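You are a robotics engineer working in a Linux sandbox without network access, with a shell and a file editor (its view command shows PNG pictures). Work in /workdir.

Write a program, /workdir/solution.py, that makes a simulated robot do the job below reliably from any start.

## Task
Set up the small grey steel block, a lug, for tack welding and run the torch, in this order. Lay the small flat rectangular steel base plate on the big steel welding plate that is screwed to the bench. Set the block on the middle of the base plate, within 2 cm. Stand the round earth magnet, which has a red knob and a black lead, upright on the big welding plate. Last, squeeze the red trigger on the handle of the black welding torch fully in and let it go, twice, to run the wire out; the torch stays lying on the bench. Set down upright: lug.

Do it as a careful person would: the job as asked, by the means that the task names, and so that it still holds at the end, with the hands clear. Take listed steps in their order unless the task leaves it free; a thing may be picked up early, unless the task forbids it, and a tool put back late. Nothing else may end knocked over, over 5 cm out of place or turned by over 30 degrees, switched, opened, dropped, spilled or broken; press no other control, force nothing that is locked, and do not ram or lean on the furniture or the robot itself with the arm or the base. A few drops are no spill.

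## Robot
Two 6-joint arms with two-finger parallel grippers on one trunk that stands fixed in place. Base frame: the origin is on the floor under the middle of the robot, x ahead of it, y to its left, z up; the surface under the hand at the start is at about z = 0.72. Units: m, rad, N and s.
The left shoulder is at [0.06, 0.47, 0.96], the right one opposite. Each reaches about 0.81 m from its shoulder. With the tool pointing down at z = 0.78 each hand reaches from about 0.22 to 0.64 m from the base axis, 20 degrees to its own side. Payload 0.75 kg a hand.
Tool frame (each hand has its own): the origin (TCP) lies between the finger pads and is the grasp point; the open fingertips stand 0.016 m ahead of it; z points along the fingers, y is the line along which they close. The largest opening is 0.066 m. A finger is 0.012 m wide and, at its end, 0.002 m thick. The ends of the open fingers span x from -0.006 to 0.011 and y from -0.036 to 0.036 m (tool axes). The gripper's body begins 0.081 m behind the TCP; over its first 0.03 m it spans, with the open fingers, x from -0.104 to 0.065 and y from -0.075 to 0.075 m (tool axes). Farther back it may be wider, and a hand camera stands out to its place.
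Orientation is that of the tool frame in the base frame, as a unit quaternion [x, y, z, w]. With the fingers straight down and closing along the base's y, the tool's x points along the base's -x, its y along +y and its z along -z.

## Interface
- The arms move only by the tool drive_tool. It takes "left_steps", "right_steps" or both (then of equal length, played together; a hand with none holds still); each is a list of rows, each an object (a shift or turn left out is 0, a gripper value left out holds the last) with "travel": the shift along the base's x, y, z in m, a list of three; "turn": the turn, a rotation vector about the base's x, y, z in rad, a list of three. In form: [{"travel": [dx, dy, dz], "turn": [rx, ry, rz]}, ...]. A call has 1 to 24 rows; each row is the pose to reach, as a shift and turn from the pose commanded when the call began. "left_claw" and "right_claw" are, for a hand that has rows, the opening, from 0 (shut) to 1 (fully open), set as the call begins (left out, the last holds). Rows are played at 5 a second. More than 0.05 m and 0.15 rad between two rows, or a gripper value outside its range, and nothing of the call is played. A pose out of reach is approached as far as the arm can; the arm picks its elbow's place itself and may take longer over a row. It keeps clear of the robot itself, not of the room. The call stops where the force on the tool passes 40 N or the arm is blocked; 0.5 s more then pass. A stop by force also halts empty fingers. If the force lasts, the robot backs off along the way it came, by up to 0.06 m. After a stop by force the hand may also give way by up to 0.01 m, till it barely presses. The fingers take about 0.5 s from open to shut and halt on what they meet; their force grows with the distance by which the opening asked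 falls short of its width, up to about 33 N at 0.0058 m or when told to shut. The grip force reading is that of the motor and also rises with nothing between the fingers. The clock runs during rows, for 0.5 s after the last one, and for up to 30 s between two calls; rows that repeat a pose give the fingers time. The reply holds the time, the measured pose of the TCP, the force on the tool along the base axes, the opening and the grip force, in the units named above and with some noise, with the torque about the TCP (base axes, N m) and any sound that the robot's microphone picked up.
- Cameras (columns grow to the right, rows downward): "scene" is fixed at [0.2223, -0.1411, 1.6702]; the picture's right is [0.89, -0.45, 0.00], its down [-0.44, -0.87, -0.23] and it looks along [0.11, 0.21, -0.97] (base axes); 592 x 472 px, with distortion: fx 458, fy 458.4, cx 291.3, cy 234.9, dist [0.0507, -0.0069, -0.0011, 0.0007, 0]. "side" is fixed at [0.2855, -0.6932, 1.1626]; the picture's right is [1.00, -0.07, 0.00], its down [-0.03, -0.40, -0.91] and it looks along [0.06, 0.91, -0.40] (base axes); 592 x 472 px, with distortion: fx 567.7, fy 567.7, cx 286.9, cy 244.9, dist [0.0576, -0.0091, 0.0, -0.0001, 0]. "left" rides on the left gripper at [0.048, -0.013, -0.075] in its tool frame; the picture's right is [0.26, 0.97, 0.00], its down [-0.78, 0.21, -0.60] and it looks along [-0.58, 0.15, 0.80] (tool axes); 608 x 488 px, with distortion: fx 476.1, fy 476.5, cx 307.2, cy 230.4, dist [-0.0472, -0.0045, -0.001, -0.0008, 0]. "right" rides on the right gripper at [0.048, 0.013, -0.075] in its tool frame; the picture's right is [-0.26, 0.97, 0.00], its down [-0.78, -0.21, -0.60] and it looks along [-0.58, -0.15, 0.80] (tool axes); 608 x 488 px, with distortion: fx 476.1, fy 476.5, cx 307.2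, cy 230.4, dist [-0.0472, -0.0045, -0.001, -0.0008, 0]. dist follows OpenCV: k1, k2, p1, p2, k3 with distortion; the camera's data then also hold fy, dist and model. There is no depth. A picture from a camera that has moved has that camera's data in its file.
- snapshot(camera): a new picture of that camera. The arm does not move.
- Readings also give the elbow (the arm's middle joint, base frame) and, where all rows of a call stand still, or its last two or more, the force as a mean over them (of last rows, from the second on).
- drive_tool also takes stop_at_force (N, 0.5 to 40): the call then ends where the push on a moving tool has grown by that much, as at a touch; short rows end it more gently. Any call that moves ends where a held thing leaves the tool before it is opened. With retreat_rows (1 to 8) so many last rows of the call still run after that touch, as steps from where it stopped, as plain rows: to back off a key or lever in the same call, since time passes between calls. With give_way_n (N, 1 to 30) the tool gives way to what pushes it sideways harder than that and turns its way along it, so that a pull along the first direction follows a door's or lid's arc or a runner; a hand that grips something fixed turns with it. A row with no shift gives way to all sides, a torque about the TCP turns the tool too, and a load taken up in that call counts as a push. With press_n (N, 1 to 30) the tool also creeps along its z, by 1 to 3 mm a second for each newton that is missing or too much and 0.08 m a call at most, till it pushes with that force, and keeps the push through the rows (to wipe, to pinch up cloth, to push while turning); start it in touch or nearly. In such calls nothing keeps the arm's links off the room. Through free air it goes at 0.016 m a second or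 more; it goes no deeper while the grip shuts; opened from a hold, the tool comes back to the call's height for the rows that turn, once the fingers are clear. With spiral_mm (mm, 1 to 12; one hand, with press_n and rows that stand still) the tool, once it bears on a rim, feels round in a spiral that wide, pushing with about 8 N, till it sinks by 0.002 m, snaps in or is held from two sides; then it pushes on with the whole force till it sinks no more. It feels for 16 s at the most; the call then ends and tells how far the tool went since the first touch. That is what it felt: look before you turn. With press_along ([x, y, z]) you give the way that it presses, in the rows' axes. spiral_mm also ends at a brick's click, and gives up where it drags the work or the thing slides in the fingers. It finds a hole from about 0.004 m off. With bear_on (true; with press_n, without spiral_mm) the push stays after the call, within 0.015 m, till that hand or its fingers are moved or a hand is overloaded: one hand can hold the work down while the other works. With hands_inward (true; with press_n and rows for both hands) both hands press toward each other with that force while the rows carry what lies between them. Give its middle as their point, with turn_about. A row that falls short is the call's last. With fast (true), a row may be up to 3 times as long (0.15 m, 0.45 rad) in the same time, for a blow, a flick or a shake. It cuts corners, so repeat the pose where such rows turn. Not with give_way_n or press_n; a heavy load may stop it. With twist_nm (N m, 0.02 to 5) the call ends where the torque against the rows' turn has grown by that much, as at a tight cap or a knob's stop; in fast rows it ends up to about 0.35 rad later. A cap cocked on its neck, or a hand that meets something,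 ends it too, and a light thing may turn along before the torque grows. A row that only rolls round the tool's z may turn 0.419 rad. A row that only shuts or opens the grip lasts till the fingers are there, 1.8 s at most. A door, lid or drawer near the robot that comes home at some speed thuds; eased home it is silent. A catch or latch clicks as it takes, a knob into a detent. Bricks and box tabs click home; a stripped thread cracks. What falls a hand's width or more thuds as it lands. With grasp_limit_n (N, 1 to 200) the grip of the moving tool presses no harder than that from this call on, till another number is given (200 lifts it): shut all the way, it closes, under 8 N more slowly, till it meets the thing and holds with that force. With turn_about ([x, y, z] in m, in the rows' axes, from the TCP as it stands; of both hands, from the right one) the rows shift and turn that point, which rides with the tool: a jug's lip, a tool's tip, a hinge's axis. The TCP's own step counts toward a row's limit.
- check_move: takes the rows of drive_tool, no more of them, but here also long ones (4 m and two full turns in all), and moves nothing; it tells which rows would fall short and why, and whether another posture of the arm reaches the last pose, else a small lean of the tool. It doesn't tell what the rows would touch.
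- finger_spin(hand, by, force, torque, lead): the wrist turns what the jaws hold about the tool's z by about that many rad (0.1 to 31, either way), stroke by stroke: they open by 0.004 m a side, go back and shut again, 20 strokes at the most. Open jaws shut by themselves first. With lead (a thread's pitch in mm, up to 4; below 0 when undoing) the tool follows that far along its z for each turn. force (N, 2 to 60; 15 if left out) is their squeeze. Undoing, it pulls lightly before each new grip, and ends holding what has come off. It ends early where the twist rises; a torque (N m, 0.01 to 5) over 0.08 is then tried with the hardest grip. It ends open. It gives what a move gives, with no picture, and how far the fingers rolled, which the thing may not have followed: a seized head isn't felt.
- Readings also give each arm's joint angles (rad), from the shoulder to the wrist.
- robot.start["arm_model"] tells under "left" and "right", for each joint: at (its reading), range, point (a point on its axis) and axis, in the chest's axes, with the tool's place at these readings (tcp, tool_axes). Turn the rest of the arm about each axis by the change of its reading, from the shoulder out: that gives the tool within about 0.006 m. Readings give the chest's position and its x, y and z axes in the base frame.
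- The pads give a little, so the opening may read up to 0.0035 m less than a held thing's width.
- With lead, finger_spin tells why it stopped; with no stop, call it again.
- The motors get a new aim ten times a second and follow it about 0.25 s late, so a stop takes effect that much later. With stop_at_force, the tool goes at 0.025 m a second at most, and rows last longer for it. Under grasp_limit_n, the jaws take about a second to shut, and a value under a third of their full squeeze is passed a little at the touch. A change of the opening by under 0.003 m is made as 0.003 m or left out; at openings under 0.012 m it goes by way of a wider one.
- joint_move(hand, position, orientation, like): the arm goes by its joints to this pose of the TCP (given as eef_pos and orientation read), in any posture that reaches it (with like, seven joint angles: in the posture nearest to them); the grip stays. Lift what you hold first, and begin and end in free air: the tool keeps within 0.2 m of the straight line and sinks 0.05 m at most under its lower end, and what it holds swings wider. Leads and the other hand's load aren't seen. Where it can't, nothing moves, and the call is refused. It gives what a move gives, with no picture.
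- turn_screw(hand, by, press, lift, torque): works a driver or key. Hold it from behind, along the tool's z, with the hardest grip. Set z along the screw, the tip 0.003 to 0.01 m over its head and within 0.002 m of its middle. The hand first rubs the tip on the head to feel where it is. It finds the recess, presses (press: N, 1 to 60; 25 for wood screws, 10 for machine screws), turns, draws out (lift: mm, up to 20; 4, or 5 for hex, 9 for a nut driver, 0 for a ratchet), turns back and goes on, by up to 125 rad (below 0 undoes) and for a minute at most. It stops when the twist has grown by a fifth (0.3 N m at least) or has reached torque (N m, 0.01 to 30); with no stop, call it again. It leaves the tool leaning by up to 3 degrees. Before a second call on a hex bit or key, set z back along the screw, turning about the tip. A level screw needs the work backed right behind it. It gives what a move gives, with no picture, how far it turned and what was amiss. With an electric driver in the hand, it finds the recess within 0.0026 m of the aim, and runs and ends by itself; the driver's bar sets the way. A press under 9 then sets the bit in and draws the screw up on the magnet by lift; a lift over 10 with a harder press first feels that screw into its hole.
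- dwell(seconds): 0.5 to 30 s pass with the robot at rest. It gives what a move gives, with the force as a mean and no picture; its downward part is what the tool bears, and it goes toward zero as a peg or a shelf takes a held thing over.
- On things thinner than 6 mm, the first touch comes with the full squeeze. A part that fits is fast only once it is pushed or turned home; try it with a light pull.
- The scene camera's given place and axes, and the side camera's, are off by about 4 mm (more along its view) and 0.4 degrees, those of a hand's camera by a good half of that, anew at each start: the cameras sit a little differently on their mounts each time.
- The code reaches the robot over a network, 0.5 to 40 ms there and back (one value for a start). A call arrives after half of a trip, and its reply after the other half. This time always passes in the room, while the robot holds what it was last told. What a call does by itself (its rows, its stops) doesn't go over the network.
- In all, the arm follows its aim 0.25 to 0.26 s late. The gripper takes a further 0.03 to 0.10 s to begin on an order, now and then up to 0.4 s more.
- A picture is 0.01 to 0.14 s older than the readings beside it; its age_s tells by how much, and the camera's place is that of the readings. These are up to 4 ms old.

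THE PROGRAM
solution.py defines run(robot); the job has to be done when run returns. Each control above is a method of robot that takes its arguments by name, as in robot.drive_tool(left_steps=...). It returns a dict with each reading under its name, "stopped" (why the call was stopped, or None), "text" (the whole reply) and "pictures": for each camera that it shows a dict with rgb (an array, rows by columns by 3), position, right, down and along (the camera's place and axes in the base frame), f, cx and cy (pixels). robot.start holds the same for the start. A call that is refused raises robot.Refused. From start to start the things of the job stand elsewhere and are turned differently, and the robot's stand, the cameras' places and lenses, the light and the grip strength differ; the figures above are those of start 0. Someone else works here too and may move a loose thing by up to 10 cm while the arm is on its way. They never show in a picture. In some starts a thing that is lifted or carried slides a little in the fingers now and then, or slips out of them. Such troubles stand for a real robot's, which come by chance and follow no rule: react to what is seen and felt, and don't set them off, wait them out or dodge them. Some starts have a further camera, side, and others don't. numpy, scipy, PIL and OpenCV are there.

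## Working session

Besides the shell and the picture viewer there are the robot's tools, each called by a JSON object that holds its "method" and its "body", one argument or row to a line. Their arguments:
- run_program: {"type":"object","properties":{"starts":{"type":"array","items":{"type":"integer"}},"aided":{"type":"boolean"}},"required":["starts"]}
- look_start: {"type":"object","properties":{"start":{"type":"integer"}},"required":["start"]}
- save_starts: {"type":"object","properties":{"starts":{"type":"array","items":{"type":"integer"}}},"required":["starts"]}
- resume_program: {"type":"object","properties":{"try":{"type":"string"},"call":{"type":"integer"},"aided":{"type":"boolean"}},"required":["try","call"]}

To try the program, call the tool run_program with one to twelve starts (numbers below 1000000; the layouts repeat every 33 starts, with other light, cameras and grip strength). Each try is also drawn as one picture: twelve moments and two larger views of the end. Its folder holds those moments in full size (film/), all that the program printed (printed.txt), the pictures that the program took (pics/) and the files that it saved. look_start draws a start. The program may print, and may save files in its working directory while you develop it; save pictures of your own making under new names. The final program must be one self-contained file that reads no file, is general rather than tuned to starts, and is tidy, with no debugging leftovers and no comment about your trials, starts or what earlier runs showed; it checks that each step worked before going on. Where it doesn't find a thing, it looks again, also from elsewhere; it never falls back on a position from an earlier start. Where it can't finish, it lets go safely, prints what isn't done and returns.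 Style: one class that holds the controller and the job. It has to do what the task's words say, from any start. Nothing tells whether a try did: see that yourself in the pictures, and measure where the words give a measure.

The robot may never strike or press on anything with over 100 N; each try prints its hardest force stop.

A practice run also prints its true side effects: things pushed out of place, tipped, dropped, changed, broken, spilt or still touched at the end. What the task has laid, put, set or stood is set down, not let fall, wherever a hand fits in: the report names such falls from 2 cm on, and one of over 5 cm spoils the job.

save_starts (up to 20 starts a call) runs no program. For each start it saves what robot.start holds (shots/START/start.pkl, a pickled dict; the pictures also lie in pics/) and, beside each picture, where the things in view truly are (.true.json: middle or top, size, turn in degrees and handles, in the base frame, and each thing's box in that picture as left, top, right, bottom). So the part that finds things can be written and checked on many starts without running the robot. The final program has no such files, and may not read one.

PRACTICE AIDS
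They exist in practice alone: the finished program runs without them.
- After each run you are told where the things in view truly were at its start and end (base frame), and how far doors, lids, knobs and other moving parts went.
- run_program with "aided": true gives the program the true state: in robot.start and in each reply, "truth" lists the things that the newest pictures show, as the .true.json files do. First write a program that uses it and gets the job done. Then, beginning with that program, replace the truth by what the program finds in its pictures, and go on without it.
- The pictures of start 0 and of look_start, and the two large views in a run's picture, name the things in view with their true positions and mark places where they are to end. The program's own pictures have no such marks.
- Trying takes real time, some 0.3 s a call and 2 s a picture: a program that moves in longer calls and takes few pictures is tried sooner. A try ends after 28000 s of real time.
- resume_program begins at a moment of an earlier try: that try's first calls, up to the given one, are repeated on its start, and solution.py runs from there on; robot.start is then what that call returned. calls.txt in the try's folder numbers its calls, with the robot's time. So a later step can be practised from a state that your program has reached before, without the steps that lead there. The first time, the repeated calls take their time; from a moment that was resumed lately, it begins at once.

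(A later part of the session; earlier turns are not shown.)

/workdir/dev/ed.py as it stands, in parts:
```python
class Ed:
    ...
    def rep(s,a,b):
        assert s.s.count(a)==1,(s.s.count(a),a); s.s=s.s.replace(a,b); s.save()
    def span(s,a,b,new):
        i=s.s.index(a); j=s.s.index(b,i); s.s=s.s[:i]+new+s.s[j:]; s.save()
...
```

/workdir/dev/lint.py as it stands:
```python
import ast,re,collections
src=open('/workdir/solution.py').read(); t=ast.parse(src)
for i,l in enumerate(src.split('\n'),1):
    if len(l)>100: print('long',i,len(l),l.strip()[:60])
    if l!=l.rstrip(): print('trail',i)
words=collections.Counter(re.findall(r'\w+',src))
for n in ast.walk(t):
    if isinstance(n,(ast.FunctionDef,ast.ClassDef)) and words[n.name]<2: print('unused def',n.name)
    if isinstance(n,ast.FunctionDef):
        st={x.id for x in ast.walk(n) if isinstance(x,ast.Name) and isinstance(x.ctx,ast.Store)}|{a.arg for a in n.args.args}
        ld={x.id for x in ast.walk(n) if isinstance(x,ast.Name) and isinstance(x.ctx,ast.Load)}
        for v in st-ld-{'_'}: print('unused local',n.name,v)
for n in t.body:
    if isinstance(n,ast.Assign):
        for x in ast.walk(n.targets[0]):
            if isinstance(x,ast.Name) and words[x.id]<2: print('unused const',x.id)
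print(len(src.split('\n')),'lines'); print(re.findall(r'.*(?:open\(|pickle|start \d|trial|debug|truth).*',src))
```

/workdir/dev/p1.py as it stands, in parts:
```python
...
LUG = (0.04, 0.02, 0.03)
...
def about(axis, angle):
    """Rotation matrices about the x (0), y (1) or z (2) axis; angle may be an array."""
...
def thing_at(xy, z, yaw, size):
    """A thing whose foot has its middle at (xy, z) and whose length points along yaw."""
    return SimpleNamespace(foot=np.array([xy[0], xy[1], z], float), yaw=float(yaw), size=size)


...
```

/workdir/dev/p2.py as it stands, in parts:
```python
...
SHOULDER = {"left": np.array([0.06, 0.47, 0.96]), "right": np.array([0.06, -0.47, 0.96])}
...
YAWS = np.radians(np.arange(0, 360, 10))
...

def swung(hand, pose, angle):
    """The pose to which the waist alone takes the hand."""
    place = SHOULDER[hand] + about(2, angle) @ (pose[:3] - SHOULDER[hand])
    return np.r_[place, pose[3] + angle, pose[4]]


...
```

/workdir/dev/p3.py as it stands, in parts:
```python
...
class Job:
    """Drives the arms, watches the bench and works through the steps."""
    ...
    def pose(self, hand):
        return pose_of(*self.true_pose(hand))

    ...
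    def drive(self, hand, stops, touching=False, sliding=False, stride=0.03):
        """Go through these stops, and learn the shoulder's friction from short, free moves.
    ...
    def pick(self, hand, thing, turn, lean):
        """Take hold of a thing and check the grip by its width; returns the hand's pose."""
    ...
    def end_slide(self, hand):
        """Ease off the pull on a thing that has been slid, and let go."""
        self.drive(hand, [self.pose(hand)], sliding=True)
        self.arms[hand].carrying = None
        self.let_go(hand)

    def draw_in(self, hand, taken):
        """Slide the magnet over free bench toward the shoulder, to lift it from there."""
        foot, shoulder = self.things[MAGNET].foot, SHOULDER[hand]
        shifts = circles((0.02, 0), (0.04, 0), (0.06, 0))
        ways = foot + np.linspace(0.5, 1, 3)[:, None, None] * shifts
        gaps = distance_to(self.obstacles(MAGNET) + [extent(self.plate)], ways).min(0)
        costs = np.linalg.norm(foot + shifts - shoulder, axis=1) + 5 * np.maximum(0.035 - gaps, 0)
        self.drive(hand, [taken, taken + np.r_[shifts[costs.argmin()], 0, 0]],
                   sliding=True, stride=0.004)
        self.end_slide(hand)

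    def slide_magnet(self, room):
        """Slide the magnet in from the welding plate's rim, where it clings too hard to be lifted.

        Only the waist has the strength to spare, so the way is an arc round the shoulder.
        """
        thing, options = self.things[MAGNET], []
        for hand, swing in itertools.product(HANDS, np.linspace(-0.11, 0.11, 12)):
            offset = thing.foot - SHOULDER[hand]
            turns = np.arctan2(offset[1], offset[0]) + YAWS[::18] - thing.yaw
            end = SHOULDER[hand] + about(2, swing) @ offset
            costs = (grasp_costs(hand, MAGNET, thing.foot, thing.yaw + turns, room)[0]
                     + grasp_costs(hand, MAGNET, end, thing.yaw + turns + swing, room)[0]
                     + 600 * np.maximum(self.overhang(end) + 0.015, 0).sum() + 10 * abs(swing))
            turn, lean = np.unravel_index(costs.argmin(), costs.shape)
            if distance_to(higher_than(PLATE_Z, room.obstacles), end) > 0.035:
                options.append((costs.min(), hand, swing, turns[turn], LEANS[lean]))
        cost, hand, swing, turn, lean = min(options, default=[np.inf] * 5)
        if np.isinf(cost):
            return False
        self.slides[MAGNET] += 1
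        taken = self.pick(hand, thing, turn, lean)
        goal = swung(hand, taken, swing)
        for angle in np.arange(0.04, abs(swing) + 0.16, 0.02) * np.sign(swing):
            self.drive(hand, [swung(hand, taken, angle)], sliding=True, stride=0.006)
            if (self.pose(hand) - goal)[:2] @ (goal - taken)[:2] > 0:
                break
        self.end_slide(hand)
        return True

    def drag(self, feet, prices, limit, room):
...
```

```bash
cd /workdir/dev; cat dbgm.py; python - <<'E'
from ed import Ed
e=Ed('p3.py')
e.span('''        taken = self.pick(hand, thing, turn, lean)
        goal = swung(hand, taken, swing)
''','''        self.end_slide(hand)
        return True

    def drag''','''        taken = self.pick(hand, thing, turn, lean)
        pull, way = 0.02, np.sign(swing)
        for _ in range(40):
            gone = way * (bearing_of(hand, self.pose(hand)) - bearing_of(hand, taken))
            if gone > abs(swing):
                break
            pull = min(pull + 0.02, gone + 0.105)   # a steady pull, short of the force stop
            self.drive(hand, [swung(hand, taken, way * pull)], sliding=True, stride=0.006)
''')
e.rep('''            offset = thing.foot - SHOULDER[hand]
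            turns = np.arctan2(offset[1], offset[0]) + YAWS[::18] - thing.yaw
            end = SHOULDER[hand] + about(2, swing) @ offset
''','''            turns = bearing_of(hand, thing.foot) + YAWS[::18] - thing.yaw
            end = SHOULDER[hand] + about(2, swing) @ (thing.foot - SHOULDER[hand])
''')
e=Ed('p2.py')
e.rep('''def swung(hand, pose, angle):''','''def bearing_of(hand, place):
    """The direction in which a place lies from the shoulder."""
    return np.arctan2(place[1] - SHOULDER[hand][1], place[0] - SHOULDER[hand][0])


def swung(hand, pose, angle):''')
E
diff old10/p3.py p3.py
cat p1.py p1b.py p2.py p3.py dbg0.py > ../solution.py; cat >> ../solution.py <<'E'
ROUNDS=3
_init=Job.__init__
def init(s,r):
    _init(s,r); s.things={LUG:thing_at((.551,.279),.74,0,LUG)}
Job.__init__=init
E
grep -l "slide magnet" /workdir/runs/*/trace.txt
```

```text
class Mag(Dbg):
    def is_done(self,kind): return kind in (BASE_PLATE,LUG) or super().is_done(kind)
    def locate(self,kind,scene):
        if kind in (BASE_PLATE,LUG): return self.identify(kind,scene) or thing_at((0.9,0.9),BENCH_Z,0,kind)
        return super().locate(kind,scene)
ROUNDS=9
Dbg=Mag
547,549c547,548
<             offset = thing.foot - SHOULDER[hand]
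<             turns = np.arctan2(offset[1], offset[0]) + YAWS[::18] - thing.yaw
<             end = SHOULDER[hand] + about(2, swing) @ offset
---
>             turns = bearing_of(hand, thing.foot) + YAWS[::18] - thing.yaw
>             end = SHOULDER[hand] + about(2, swing) @ (thing.foot - SHOULDER[hand])
561,564c560,563
<         goal = swung(hand, taken, swing)
<         for angle in np.arange(0.04, abs(swing) + 0.16, 0.02) * np.sign(swing):
<             self.drive(hand, [swung(hand, taken, angle)], sliding=True, stride=0.006)
<             if (self.pose(hand) - goal)[:2] @ (goal - taken)[:2] > 0:
---
>         pull, way = 0.02, np.sign(swing)
>         for _ in range(40):
>             gone = way * (bearing_of(hand, self.pose(hand)) - bearing_of(hand, taken))
>             if gone > abs(swing):
565a565,566
>             pull = min(pull + 0.02, gone + 0.105)   # a steady pull, short of the force stop
>             self.drive(hand, [swung(hand, taken, way * pull)], sliding=True, stride=0.006)
/workdir/runs/028_start14/trace.txt
/workdir/runs/044_start235/trace.txt
```

{"method": "resume_program", "body": {
  "try": "043_start235",
  "call": 131
}}

```text
start 235: the program ran to its end; ended at 810 s after 146 calls; force stops 2, the hardest at 40 N; side effects: none; picture: runs/045_start235/film.png
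truly, at the start (base frame, m): steel base plate middle [0.341, -0.061, 0.724], turned 73.0 degrees; welding plate top [0.6, 0.19, 0.732], turned -90.0 degrees; steel lug middle [0.229, 0.235, 0.735], turned -94.0 degrees; steel base plate top top [0.341, -0.061, 0.728], turned 73.0 degrees; earth magnet middle [0.591, -0.057, 0.743], turned 64.0 degrees; torch trigger middle [0.494, -0.256, 0.735], slid to -0.0 (shut 0.0, open 0.005); welding torch middle [0.485, -0.236, 0.735], turned -90.0 degrees; pliers middle [0.602, 0.427, 0.728], turned 5.0 degrees; drive wheel middle [0.7, -0.215, 0.85], turned to 0.0 degrees (shut 0.0, open 360.0); bench grinder start button middle [0.622, -0.299, 0.765], slid to -0.0 (shut 0.0, open 0.005); bench grinder stop button middle [0.622, -0.343, 0.765], slid to -0.0 (shut 0.0, open 0.005)
truly, at the end (base frame, m): steel base plate middle [0.544, 0.272, 0.736], turned 98.0 degrees; welding plate top [0.6, 0.19, 0.732], turned -90.0 degrees; steel lug middle [0.551, 0.279, 0.755], turned -2.0 degrees; steel base plate top top [0.544, 0.272, 0.74], turned 98.0 degrees; earth magnet middle [0.582, 0.061, 0.755], turned 53.0 degrees; torch trigger middle [0.494, -0.256, 0.735], slid to -0.0 (shut 0.0, open 0.005)
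truly, parts that move: torch trigger slides from 0 (shut) to 5 (open) mm: -0 at the start, -0 to -0 on the way, -0 at the end; drive wheel turns from 0 (shut) to 360 (open) degrees: 0 at the start, 0 to 0 on the way, 0 at the end; bench grinder start button slides from 0 (shut) to 5 (open) mm: -0 at the start, -0 to -0 on the way, -0 at the end; bench grinder stop button slides from 0 (shut) to 5 (open) mm: -0 at the start, -0 to -0 on the way, -0 at the end; bench scale tare button slides from 0 (shut) to 2 (open) mm: -0 at the start, -0 to -0 on the way, -0 at the end
Not done: standing the earth magnet on the welding plate; squeezing the torch's trigger twice.
real 288 calls 143 clock 809.7
```

```bash
cd /workdir; cut -c1-170 runs/045_start235/trace.txt | grep -v "^SURVEY #.*torch" | awk 'NR>12' | sed -E 's/\[ *-?[0-9.]+ +-?[0-9.]+ *\] F/F/' | head -150
```

```text
  #11 sight (0.05, 0.05, 0.046) (506.5,5.1,732) 0.0 -> (504.8,-7.8,732) 0.0  share 0.90 tilt [-1.5  1.8  0. ] rise -1.8 mount 0.97
  #14 t505.6 l to (505.9,-8.9,834.5) -46.2 30.0 err [0.  0.5 1.9] F[ 5. -6.  6.] w65.9 43
  #16 t514.4 l to (505.9,-8.9,796.5) -46.2 30.0 err [-0.9 -1.9 -3.2] F[-9. 10.  4.] w65.9 43
  #17 sight (0.05, 0.05, 0.046) (504.8,-7.8,732) 0.0 -> (501.6,-8.3,732) 0.0  share 0.91 tilt [-0.2  0.7  0. ] rise -0.8 mount 0.97
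  #18 t518.8 l to (502.6,-9.4,780.5) -46.2 30.0 err [3.4 1.8 1.7] F[ 1. -2.  5.] w65.9 43
  #19 sight (0.05, 0.05, 0.046) (501.6,-8.3,732) 0.0 -> (501.7,-8.2,732) 0.0  share 0.94 tilt [0.7 0.8 0. ] rise -1.1 mount 0.97
  #20 t523.3 l to (502.7,-9.3,774.5) -46.2 30.0 err [-1.  -0.8 -0.8] F[-1.  1.  4.] w65.9 43
Setback: the left hand stopped in row 2 (left hand): the force on the tool passed its limit at 40 N (the readings are from after the stop); the commanded pose is now the 
  #22 fingers 1.0 w 65.9 grip 0.1 at (504.1,-5.9,772.7) -48.3 29.3 None
  #24 t535.1 l to (504.1,-5.9,832.7) -48.3 29.3 err [-0.6  2.4 -4.7] F[ 5. -6. -6.] w65.9 44
  #29 t557.8 l to (0.0,210.0,970.0) -103.1 0.0 err [ 1.1 -0.1 -0.9] F[ -1. -13.   0.] w65.9 44
SURVEY #30 earth magnet  (512.7,2.2,732) 0.0 0.60/0.00 []
SURVEY #30 steel base plate  (543.2,282.5,732) 97.5 0.91/0.37 (540.5,330.0,732) 67.5
SURVEY #30 steel lug  None 0.00/0.00 []
  #32 t571.5 l to (526.5,325.7,855.0) 300.0 0.0 err [-1.2  1.7 -0.2] F[ 5. -1.  6.] w65.9 44
  #33 sight (0.1, 0.06, 0.008) (543.2,282.5,732) 97.5 -> (547.3,272.4,732) 100.4  share 0.67 tilt [-1.1  0.6 -0. ] rise 2.8 mount 1.00
  top 1.0 [0. 0. 1.]
  #34 sight (0.04, 0.02, 0.03) (553.6,275.8,740) 0.3 -> (553.4,277.7,740) 0.0  share 0.30 tilt [-1.6  1.2  0. ] rise 2.9 mount 1.00
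SURVEY inspect (549.5,285.8,740) 0.3 ('(549.2,287.8,740) 0.0', (0.04, 0.02, 0.03), array([ 4.5, -6.7]))
PLAN slide magnet
  #38 t590.5 l to (464.0,52.5,866.0) -45.9 20.1 err [-1.3 -1.8 -0.9] F[-4.  5.  3.] w65.9 44
  #39 sight (0.05, 0.05, 0.046) (512.7,2.2,732) 0.0 -> (511.5,-9.1,732) 0.0  share 0.90 tilt [-0.8  1.3  0. ] rise -0.5 mount 1.00
  #41 t599.0 l to (511.9,-9.4,834.6) -45.9 40.0 err [-0.5  2.8 -1.1] F[-4.  6.  6.] w65.9 44
  #43 t607.7 l to (511.9,-9.4,796.6) -45.9 40.0 err [ 1.  -2.6  2.9] F[-4.  6.  4.] w65.9 44
  #44 sight (0.05, 0.05, 0.046) (511.5,-9.1,732) 0.0 -> (506.7,-12.6,732) 0.0  share 0.95 tilt [0.5 0.2 0. ] rise -1.3 mount 1.00
  #46 t614.1 l to (507.0,-12.9,780.6) -45.9 40.0 err [ 0.2  2.3 -3.1] F[-7.  8.  6.] w65.9 44
  #47 sight (0.05, 0.05, 0.046) (506.7,-12.6,732) 0.0 -> (506.4,-11.8,732) 0.0  share 0.90 tilt [1.2 0.4 0. ] rise -1.5 mount 1.00
  #48 t617.5 l to (506.7,-12.1,774.6) -45.9 40.0 err [ 0.7 -2.2  1.6] F[-4.  5.  4.] w65.9 44
  #49 fingers 0.0 w 31.1 grip 32.8 at (507.7,-13.9,776.0) -45.8 40.3 None
  #50 t621.0 l to (526.7,4.4,776.0) -43.5 40.3 err [-18.5 -17.7  -0.2] F[-3. -8.  4.] w31.1 44
  #51 t622.3 l to (535.9,13.8,776.0) -42.4 40.3 err [-26.9 -26.2  -0.1] F[-12.  -6.   6.] w31.1 44
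  #52 t623.6 l to (544.9,23.4,776.0) -41.2 40.3 err [-34.  -34.   -0.2] F[ -9. -16.   5.] w31.1 44
  #53 t625.0 l to (553.8,33.2,776.0) -40.1 40.3 err [-41.  -41.9  -0.2] F[-16.  -9.   4.] w31.1 44
  #54 t626.3 l to (560.7,41.2,776.0) -39.2 40.3 err [-46.4 -48.2  -0.5] F[-11. -21.   5.] w31.1 44
  #55 t627.5 l to (562.2,42.9,776.0) -39.0 40.3 err [-46.2 -48.4  -0.2] F[-10. -22.   3.] w31.1 44
  #56 t628.6 l to (563.6,44.6,776.0) -38.8 40.3 err [-46.  -48.7  -0.6] F[-17. -16.   4.] w31.1 44
  #57 t629.8 l to (565.0,46.3,776.0) -38.6 40.3 err [-46.3 -49.2  -0.3] F[-13. -20.   3.] w31.1 44
  #58 t630.9 l to (566.1,47.5,776.0) -38.5 40.3 err [-45.9 -48.6  -0.3] F[-24.  -5.   5.] w31.1 44
  #59 t632.1 l to (567.6,49.3,776.0) -38.2 40.3 err [-46.3 -49.2  -0.4] F[-18. -14.   4.] w31.1 44
  #60 t633.2 l to (568.6,50.6,776.0) -38.1 40.3 err [-46.4 -49.4  -0.5] F[-21. -11.   4.] w31.1 44
  #61 t634.4 l to (569.5,51.6,776.0) -38.0 40.3 err [-45.1 -48.8  -0.5] F[-11. -21.   5.] w31.1 44
  #62 t635.5 l to (571.2,53.7,776.0) -37.8 40.3 err [-45.9 -49.6  -0.6] F[ -6. -26.   4.] w31.1 44
  #63 t636.7 l to (572.2,54.9,776.0) -37.6 40.3 err [-45.7 -49.8  -0.6] F[-10. -22.   4.] w31.1 44
  #64 t637.8 l to (573.2,56.2,776.0) -37.5 40.3 err [-44.8 -49.4  -0.4] F[-10. -19.   4.] w31.1 44
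  #65 t639.0 l to (574.7,58.1,776.0) -37.3 40.3 err [-45.  -50.1  -0.4] F[-14. -16.   5.] w31.1 44
  #66 t640.1 l to (575.9,59.5,776.0) -37.1 40.3 err [-45.  -50.5  -0.4] F[-20. -12.   4.] w31.1 44
  #67 t641.3 l to (576.8,60.7,776.0) -37.0 40.3 err [-44.8 -50.   -0.5] F[-24.  -6.   4.] w31.1 44
  #68 t642.4 l to (578.0,62.3,776.0) -36.8 40.3 err [-45.2 -50.6  -0.5] F[-24.  -9.   5.] w31.1 44
  #69 t643.6 l to (578.8,63.3,776.0) -36.7 40.3 err [-44.7 -50.5  -0.3] F[-14. -18.   6.] w31.1 44
  #70 t644.7 l to (579.9,64.6,776.0) -36.5 40.3 err [-28.7 -29.3  -3.9] F[-10.   1.   7.] w31.3 44
Setback: the left hand stopped in row 3 (left hand): the force on the tool passed its limit at 40 N (the readings are from after the stop); the commanded pose is now the 
  #71 fingers 1.0 w 65.9 grip 0.0 at (544.4,24.6,773.7) -41.3 39.7 None
  #73 t656.2 l to (544.4,24.6,833.7) -41.3 39.7 err [ -8.6 -10.   -1.6] F[-6.  5. -7.] w65.9 44
  #77 t674.7 l to (0.0,210.0,970.0) -103.1 0.0 err [ 1.  -1.  -1.1] F[ -2. -15.   0.] w65.9 44
SURVEY #78 earth magnet  (552.6,36.2,732) 0.0 0.76/0.00 []
SURVEY #78 steel base plate  (543.2,282.5,732) 97.5 0.87/0.48 (517.0,297.2,732) 7.5
SURVEY #78 steel lug  None 0.00/0.00 []
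  #80 t685.5 l to (514.0,317.4,855.0) 320.0 0.0 err [-1.5  0.3  0. ] F[-20.   6.  -1.] w65.9 44
  #81 sight (0.1, 0.06, 0.008) (543.2,282.5,732) 97.5 -> (546.6,273.0,732) 100.3  share 0.76 tilt [-0.9  0.8  0. ] rise 3.3 mount 1.00
  top 0.99 [0. 0. 1.]
  #82 sight (0.04, 0.02, 0.03) (552.7,278.4,740) 0.0 -> (552.3,277.8,740) -0.1  share 0.30 tilt [-1.8  1.6 -0. ] rise 3.3 mount 1.00
SURVEY inspect (549.2,287.8,740) 0.0 ('(548.9,287.2,740) -0.1', (0.04, 0.02, 0.03), array([ 4. , -6.3]))
PLAN slide magnet
  #85 t699.9 l to (500.0,82.6,866.0) -41.4 20.1 err [ 0.7  0.1 -0.1] F[ 2. -0.  4.] w65.9 44
  #86 sight (0.05, 0.05, 0.046) (552.6,36.2,732) 0.0 -> (551.5,25.0,732) 0.0  share 0.90 tilt [-0.9  1.7  0. ] rise -0.4 mount 1.00
  #88 t708.4 l to (551.8,24.7,834.6) -41.4 40.0 err [0.5 0.8 2.1] F[ 4. -2.  6.] w65.9 44
  #90 t718.3 l to (551.8,24.7,796.6) -41.4 40.0 err [-2.  -1.  -2.9] F[-1.  1.  4.] w65.9 44
  #91 sight (0.05, 0.05, 0.046) (551.5,25.0,732) 0.0 -> (547.0,21.5,732) -0.0  share 0.89 tilt [0.6 0.6 0. ] rise -1.4 mount 1.00
  #92 t722.8 l to (547.4,21.1,780.6) -41.4 40.0 err [ 1.   2.  -0.1] F[-6.  7.  6.] w65.9 44
  #93 sight (0.05, 0.05, 0.046) (547.0,21.5,732) -0.0 -> (547.1,21.9,732) -0.0  share 0.95 tilt [1.2 0.3 0. ] rise -1.5 mount 1.00
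  #94 t727.4 l to (547.5,21.5,774.6) -41.4 40.0 err [ 0.  -0.4  0.4] F[-3.  4.  5.] w65.9 44
  #95 fingers 0.0 w 31.1 grip 33.0 at (547.3,21.0,774.8) -41.2 40.1 None
  #96 t730.9 l to (564.9,40.8,774.8) -38.9 40.1 err [-17.3 -19.4  -0.2] F[-11.   0.   6.] w31.1 44
  #97 t732.2 l to (573.3,51.0,774.8) -37.8 40.1 err [-25.  -28.9  -0.2] F[-11.  -9.   6.] w31.1 44
  #98 t733.6 l to (581.6,61.4,774.8) -36.6 40.1 err [-32.1 -37.6  -0.3] F[-20.  -4.   6.] w31.1 44
  #99 t734.9 l to (589.7,71.9,774.8) -35.5 40.1 err [-38.6 -46.9  -0.1] F[-16. -11.   6.] w31.1 44
  #100 t736.3 l to (594.9,79.0,774.8) -34.7 40.1 err [-42.  -52.4  -0.2] F[-21. -10.   4.] w31.1 44
  #101 t737.4 l to (596.4,80.9,774.8) -34.5 40.1 err [-42.9 -53.2  -0.3] F[-25.  -7.   6.] w31.1 44
  #102 t738.5 l to (597.1,81.9,774.8) -34.4 40.1 err [-42.7 -53.4  -0.3] F[-14. -15.   5.] w31.1 44
  #103 t739.7 l to (597.8,82.9,774.8) -34.3 40.1 err [-42.2 -53.2  -0.1] F[-15. -15.   4.] w31.1 44
  #104 t740.8 l to (598.8,84.3,774.8) -34.2 40.1 err [-42.3 -53.8  -0.2] F[-20. -13.   5.] w31.1 44
  #105 t742.0 l to (599.5,85.2,774.8) -34.1 40.1 err [-42.5 -54.1  -0.3] F[-17. -16.   5.] w31.1 44
  #106 t743.1 l to (599.9,85.9,774.8) -34.0 40.1 err [-41.8 -53.6   0. ] F[-17. -15.   4.] w31.1 44
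  #107 t744.3 l to (600.8,87.2,774.8) -33.9 40.1 err [-41.9 -54.   -0.4] F[-19. -12.   6.] w31.1 44
  #108 t745.4 l to (601.5,88.2,774.8) -33.8 40.1 err [-42.  -54.1  -0.3] F[-26.  -8.   4.] w31.1 44
  #109 t746.6 l to (602.2,89.0,774.8) -33.7 40.1 err [-41.7 -53.9  -0.1] F[-12. -20.   4.] w31.1 44
  #110 t747.7 l to (603.0,90.2,774.8) -33.5 40.1 err [-41.7 -54.6  -0.2] F[-13. -17.   4.] w31.1 44
  #111 t748.9 l to (603.5,90.9,774.8) -33.5 40.1 err [-41.3 -54.4  -0.2] F[-16. -17.   4.] w31.1 44
  #112 t750.0 l to (604.2,92.0,774.8) -33.4 40.1 err [-41.7 -55.1  -0.3] F[-17. -14.   5.] w31.1 44
  #113 t751.2 l to (604.5,92.4,774.8) -33.3 40.1 err [-41.3 -54.9  -0.3] F[-17. -13.   5.] w31.1 44
  #114 t752.3 l to (605.0,93.1,774.8) -33.2 40.1 err [-40.8 -54.6  -0.4] F[-15. -14.   6.] w31.1 44
  #115 t753.5 l to (605.8,94.3,774.8) -33.1 40.1 err [-40.9 -55.1  -0.3] F[-20. -13.   3.] w31.1 44
  #116 t754.6 l to (606.4,95.1,774.8) -33.0 40.1 err [-41.1 -55.3  -0.3] F[-21. -11.   4.] w31.1 44
  #117 t755.8 l to (606.8,95.7,774.8) -33.0 40.1 err [-40.8 -55.2   0. ] F[-23.  -8.   4.] w31.1 44
  #118 t756.9 l to (607.3,96.5,774.8) -32.9 40.1 err [-40.8 -55.3  -0.1] F[-20. -12.   3.] w31.1 44
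  #119 t758.3 l to (607.8,97.2,774.8) -32.8 40.1 err [-40.7 -55.4  -0.2] F[-19. -11.   6.] w31.1 44
  #120 t759.4 l to (608.3,97.9,774.8) -32.7 40.1 err [-40.7 -55.8  -0.4] F[ -8. -20.   3.] w31.1 44
  #121 t760.6 l to (608.6,98.4,774.8) -32.7 40.1 err [-40.5 -55.5  -0.2] F[-11. -19.   4.] w31.1 44
  #122 t761.7 l to (609.1,99.1,774.8) -32.6 40.1 err [-40.6 -55.8  -0.2] F[-15. -17.   4.] w31.1 44
  #123 t762.9 l to (609.4,99.6,774.8) -32.6 40.1 err [-40.4 -55.5  -0.4] F[-12. -17.   5.] w31.1 44
  #124 t764.0 l to (610.0,100.4,774.8) -32.5 40.1 err [-40.4 -55.9  -0.4] F[-15. -18.   5.] w31.1 44
  #125 t765.2 l to (610.3,101.0,774.8) -32.4 40.1 err [-40.3 -56.1  -0.4] F[-16. -16.   4.] w31.1 44
  #126 t766.3 l to (610.6,101.4,774.8) -32.4 40.1 err [-40.4 -56.1  -0.4] F[-16. -16.   4.] w31.1 44
  #127 t767.6 l to (610.9,101.8,774.8) -32.3 40.1 err [-40.2 -56.   -0.4] F[-16. -16.   4.] w31.1 44
  #128 t768.7 l to (611.3,102.4,774.8) -32.3 40.1 err [-40.  -56.3  -0.5] F[-16. -17.   2.] w31.1 44
  #129 t769.9 l to (611.6,102.9,774.8) -32.2 40.1 err [-40.  -56.3  -0.5] F[-15. -17.   3.] w31.1 44
  #130 t771.0 l to (611.9,103.4,774.8) -32.2 40.1 err [-39.7 -56.2  -0.4] F[-19. -13.   3.] w31.1 44
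  #131 t772.2 l to (612.4,104.1,774.8) -32.1 40.1 err [-39.3 -55.7  -0.1] F[ -8. -21.   4.] w31.1 44
  #132 t773.3 l to (613.2,105.3,774.8) -32.0 40.1 err [-39.8 -56.6  -0.2] F[-14. -18.   3.] w31.1 44
  #133 t774.5 l to (613.5,105.7,774.8) -31.9 40.1 err [-39.7 -56.5   0. ] F[-10. -20.   4.] w31.1 44
  #134 t775.6 l to (613.8,106.2,774.8) -31.9 40.1 err [-39.6 -56.5   0. ] F[-11. -21.   3.] w31.1 44
  #135 t776.8 l to (614.2,106.7,774.8) -31.8 40.1 err [-39.8 -56.8  -0.3] F[-12. -18.   3.] w31.1 44
  #136 t778.1 l to (574.4,49.9,774.5) -38.1 40.3 err [ 0.2 -0.4  0.3] F[-12.  10.   6.] w31.1 44
  #137 fingers 1.0 w 65.9 grip 0.2 at (574.8,50.0,774.6) -38.0 40.2 None
  #139 t790.6 l to (574.8,50.0,834.6) -38.0 40.2 err [-0.4 -2.7  1.8] F[ 2. -4. -6.] w65.9 44
  #143 t809.7 l to (0.0,210.0,970.0) -103.1 0.0 err [ 1.4  0.6 -1.9] F[ -2. -14.   0.] w65.9 44
Not done: standing the earth magnet on the welding plate; squeezing the torch's trigger twice.
real 288 calls 143 clock 809.7
```

```bash
cd /workdir; grep -n -B12 -A32 "slide magnet" runs/028_start14/trace.txt | cut -c1-160 | head -70; head -3 runs/028_start14/calls.txt; wc -l runs/028_start14/calls.txt
```

```text
45-  #82 t1400.8 l to (556.8,278.4,837.3) 320.0 10.0 err [ 0.1  0.2 -0.3] [-0.1 -0.4] F[ 2. -2.  4.] w66.1 47
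46-  #83 sight (0.04, 0.02, 0.03) (606.8,236.5,732) 0.0 -> None None tilt [0. 0. 0.] rise 0.0 mount 1.00
47-SURVEY inspect (606.8,236.5,732) 0.0 None
48-  #86 t1414.9 l to (622.7,185.4,808.6) 330.0 30.0 err [-0.2 -1.8 -1.1] [-0.3 -0.2] F[-8.  2.  4.] w66.1 47
49-  #87 sight (0.04, 0.02, 0.03) (707.0,136.7,732) 0.0 -> None share 0.11 tilt [0. 0. 0.] rise 0.0 mount 1.00
50-  #89 t1423.6 l to (622.7,185.4,808.6) 330.0 30.0 err [1.8 1.4 9.1] [0.2 0.7] F[ 3. -2. -7.] w66.1 38
51-  #90 sight (0.04, 0.02, 0.03) (707.0,136.7,732) 0.0 -> None share 0.25 tilt [0. 0. 0.] rise 0.0 mount 1.00
52-SURVEY inspect (707.0,136.7,732) 0.0 None
53-  #93 t1440.2 l to (502.1,361.2,853.2) 280.0 -10.0 err [-0.1 -3.2 -1.4] [ 0.3 -0. ] F[14. -7. -6.] w66.1 38
54-  #94 sight (0.1, 0.06, 0.008) (523.6,363.6,732) 75.0 -> (526.5,352.1,732) 72.8  share 0.72 tilt [ 0.7  0.9 -0. ] rise 0.5 mount 1.00
55-  #95 sight (0.04, 0.02, 0.03) (509.3,324.8,732) 0.0 -> (530.8,348.4,732) 9.2  share 0.19 tilt [1.7 1.1 0. ] rise -0.6 mount 1.00
56-SURVEY inspect (506.5,336.2,732) 0.0 ('(528.0,359.8,740) 9.2', (0.04, 0.02, 0.03), array([-2.5, -5.2]))
57:PLAN slide magnet
58-  #96 t1445.9 l to (466.0,157.5,875.0) -37.6 11.5 err [ 3.2 -0.6  3.5] [-0.1  0.4] F[12. -8. -4.] w66.1 38
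59-  #97 sight (0.05, 0.05, 0.046) (508.6,124.8,732) 0.0 -> (509.6,116.8,732) 0.0  share 1.00 tilt [2.1 0.9 0. ] rise -1.9 mount 1.00
60-  #98 t1450.8 l to (511.5,115.3,834.1) -37.6 20.0 err [-6.4  2.8 -6.1] [-0.3 -0.8] F[-10.   8.   2.] w66.1 40
61-  #99 t1454.0 l to (511.5,115.3,834.1) -37.6 20.0 err [0.8 0.7 2.9] [0.2 0.1] F[ 4. -4.  3.] w66.1 40
62-  #101 t1463.9 l to (511.5,115.3,796.1) -37.6 20.0 err [ 1.6  0.7 -1.8] [0.2 0.2] F[-6.  5.  5.] w66.1 40
63-  #102 sight (0.05, 0.05, 0.046) (509.6,116.8,732) 0.0 -> (509.9,119.0,732) 0.0  share 1.00 tilt [2.9 0.8 0. ] rise -3.4 mount 1.00
64-  #103 t1468.5 l to (511.8,117.6,780.1) -37.6 20.0 err [ 2.1 -0.7  2.1] [0.  0.3] F[ 2. -2.  6.] w66.1 40
65-  #104 sight (0.05, 0.05, 0.046) (509.9,119.0,732) 0.0 -> (510.2,119.5,732) 0.0  share 1.00 tilt [3.3 1.  0. ] rise -3.2 mount 1.00
66-  #105 t1473.0 l to (512.1,118.0,774.1) -37.6 20.0 err [-0.2  0.6 -0.8] [-0.1 -0.2] F[ 4. -4.  5.] w66.1 40
67-  #106 fingers 0.0 w 31.1 grip 32.8 at (512.0,118.8,773.2) -37.5 19.8 None
68-  #107 t1476.5 l to (525.7,137.2,773.2) -35.3 19.8 err [-13.3 -18.   -0.2] [-2.4  0.1] F[-18.   1.   4.] w31.1 40
69-  #108 t1477.9 l to (532.2,146.5,773.2) -34.1 19.8 err [-4.3 -8.2  0. ] [-0.6 -0.2] F[-16.   7.   3.] w31.1 40
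70-  #109 t1479.2 l to (538.6,156.0,773.2) -33.0 19.8 err [-4.8 -9.6 -0.1] [-0.6 -0.1] F[-5. -1.  4.] w31.1 40
71-  #110 t1480.6 l to (544.8,165.7,773.2) -31.8 19.8 err [ -5.2 -10.9   0.3] [-0.5 -0.2] F[-16.   4.   2.] w31.1 40
72-  #111 t1481.9 l to (550.8,175.4,773.2) -30.7 19.8 err [ -4.5 -11.7   0.3] [-0.2 -0.1] F[-5. -0.  1.] w31.1 40
73-  #112 t1483.1 l to (546.3,163.7,773.5) -30.9 19.7 err [-1.1 -6.8 -0.3] [-0.   0.2] F[-14.   6.   3.] w31.1 40
74-  #113 fingers 1.0 w 66.1 grip 0.0 at (545.6,159.0,773.0) -31.0 19.9 None
75-  #115 t1493.3 l to (545.6,159.0,833.0) -31.0 19.9 err [-1.  -1.9 -1.8] [0.  0.1] F[ 2. -0. -8.] w66.1 41
76-  #118 t1506.4 l to (0.0,210.0,970.0) -103.1 0.0 err [0.3 0.4 1.4] [-0.1  0.3] F[ -3. -13.   1.] w66.1 41
77-SURVEY #119 torch trigger  (383.7,-111.9,720) 274.3 0.55/-0.29 (557.8,163.4,732) 274.4
78-SURVEY #119 earth magnet  (541.5,160.7,732) 0.0 0.86/0.00 []
79-SURVEY #119 steel base plate  (525.9,365.3,732) 67.5 0.85/0.79 (498.5,125.2,732) 135.0
80-SURVEY #119 steel lug  None 0.25/0.00 []
81-  #121 t1523.8 l to (523.6,384.8,861.2) 280.0 -10.0 err [1.  1.7 0.6] [-0.  -0.5] F[0. 1. 4.] w66.1 41
82-  #122 sight (0.1, 0.06, 0.008) (525.9,365.3,732) 67.5 -> (529.6,350.5,732) 72.1  share 0.82 tilt [ 0.1  0.4 -0. ] rise -1.0 mount 1.00
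83-  #123 sight (0.04, 0.02, 0.03) (531.7,345.0,740) 9.2 -> (531.3,349.4,740) 8.6  share 0.72 tilt [2.3 0.8 0. ] rise 4.0 mount 1.00
84-SURVEY inspect (528.0,359.8,740) 9.2 ('(527.5,364.2,740) 8.6', (0.04, 0.02, 0.03), array([-0.4, -2. ]))
85-  #125 t1536.1 l to (0.0,210.0,970.0) -103.1 0.0 err [-1.2 -0.9 -1.7] [0.1 0. ] F[ -1. -12.  -0.] w66.1 41
86-  #128 t1548.9 r to (382.2,-91.0,832.0) 274.3 0.0 err [ 2.7 -0.  -1.4] [-0.1 -0.1] F[2. 1. 4.] w66.1 45
87-  #129 sight (0.055, 0.042, 0.03) (383.7,-111.9,720) 274.3 -> (382.6,-112.7,720) 281.3  share 0.96 tilt [-0.4  0.3 -0. ] rise -0.6 mount 1.00
88-  #130 t1553.9 r to (383.4,-116.6,789.0) 281.3 0.0 err [-2.4  1.2  0.2] [-0.  -0.3] F[3. 4. 6.] w66.1 45
89-  #131 sight (0.055, 0.042, 0.03) (382.6,-112.7,720) 281.3 -> (384.1,-113.0,720) 281.2  share 0.93 tilt [-0.7  0.8  0. ] rise -0.6 mount 1.00
1 5.5 s drive_tool
2 10.2 s drive_tool
3 10.2 s snapshot
447 runs/028_start14/calls.txt
```

```bash
cd /workdir/dev; mkdir -p old11; cp p1.py p1b.py p2.py p3.py old11/; cat p1.py p1b.py p2.py p3.py > ../solution.py; python lint.py; md5sum ../solution.py; awk 'length>100' ../solution.py | head; grep -n "open(\|pickle\|truth\|trace" ../solution.py
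```

```text
unused def __init__
1565 lines
[]
664dc0067dfbffc581e646ebf151f113  ../solution.py
```

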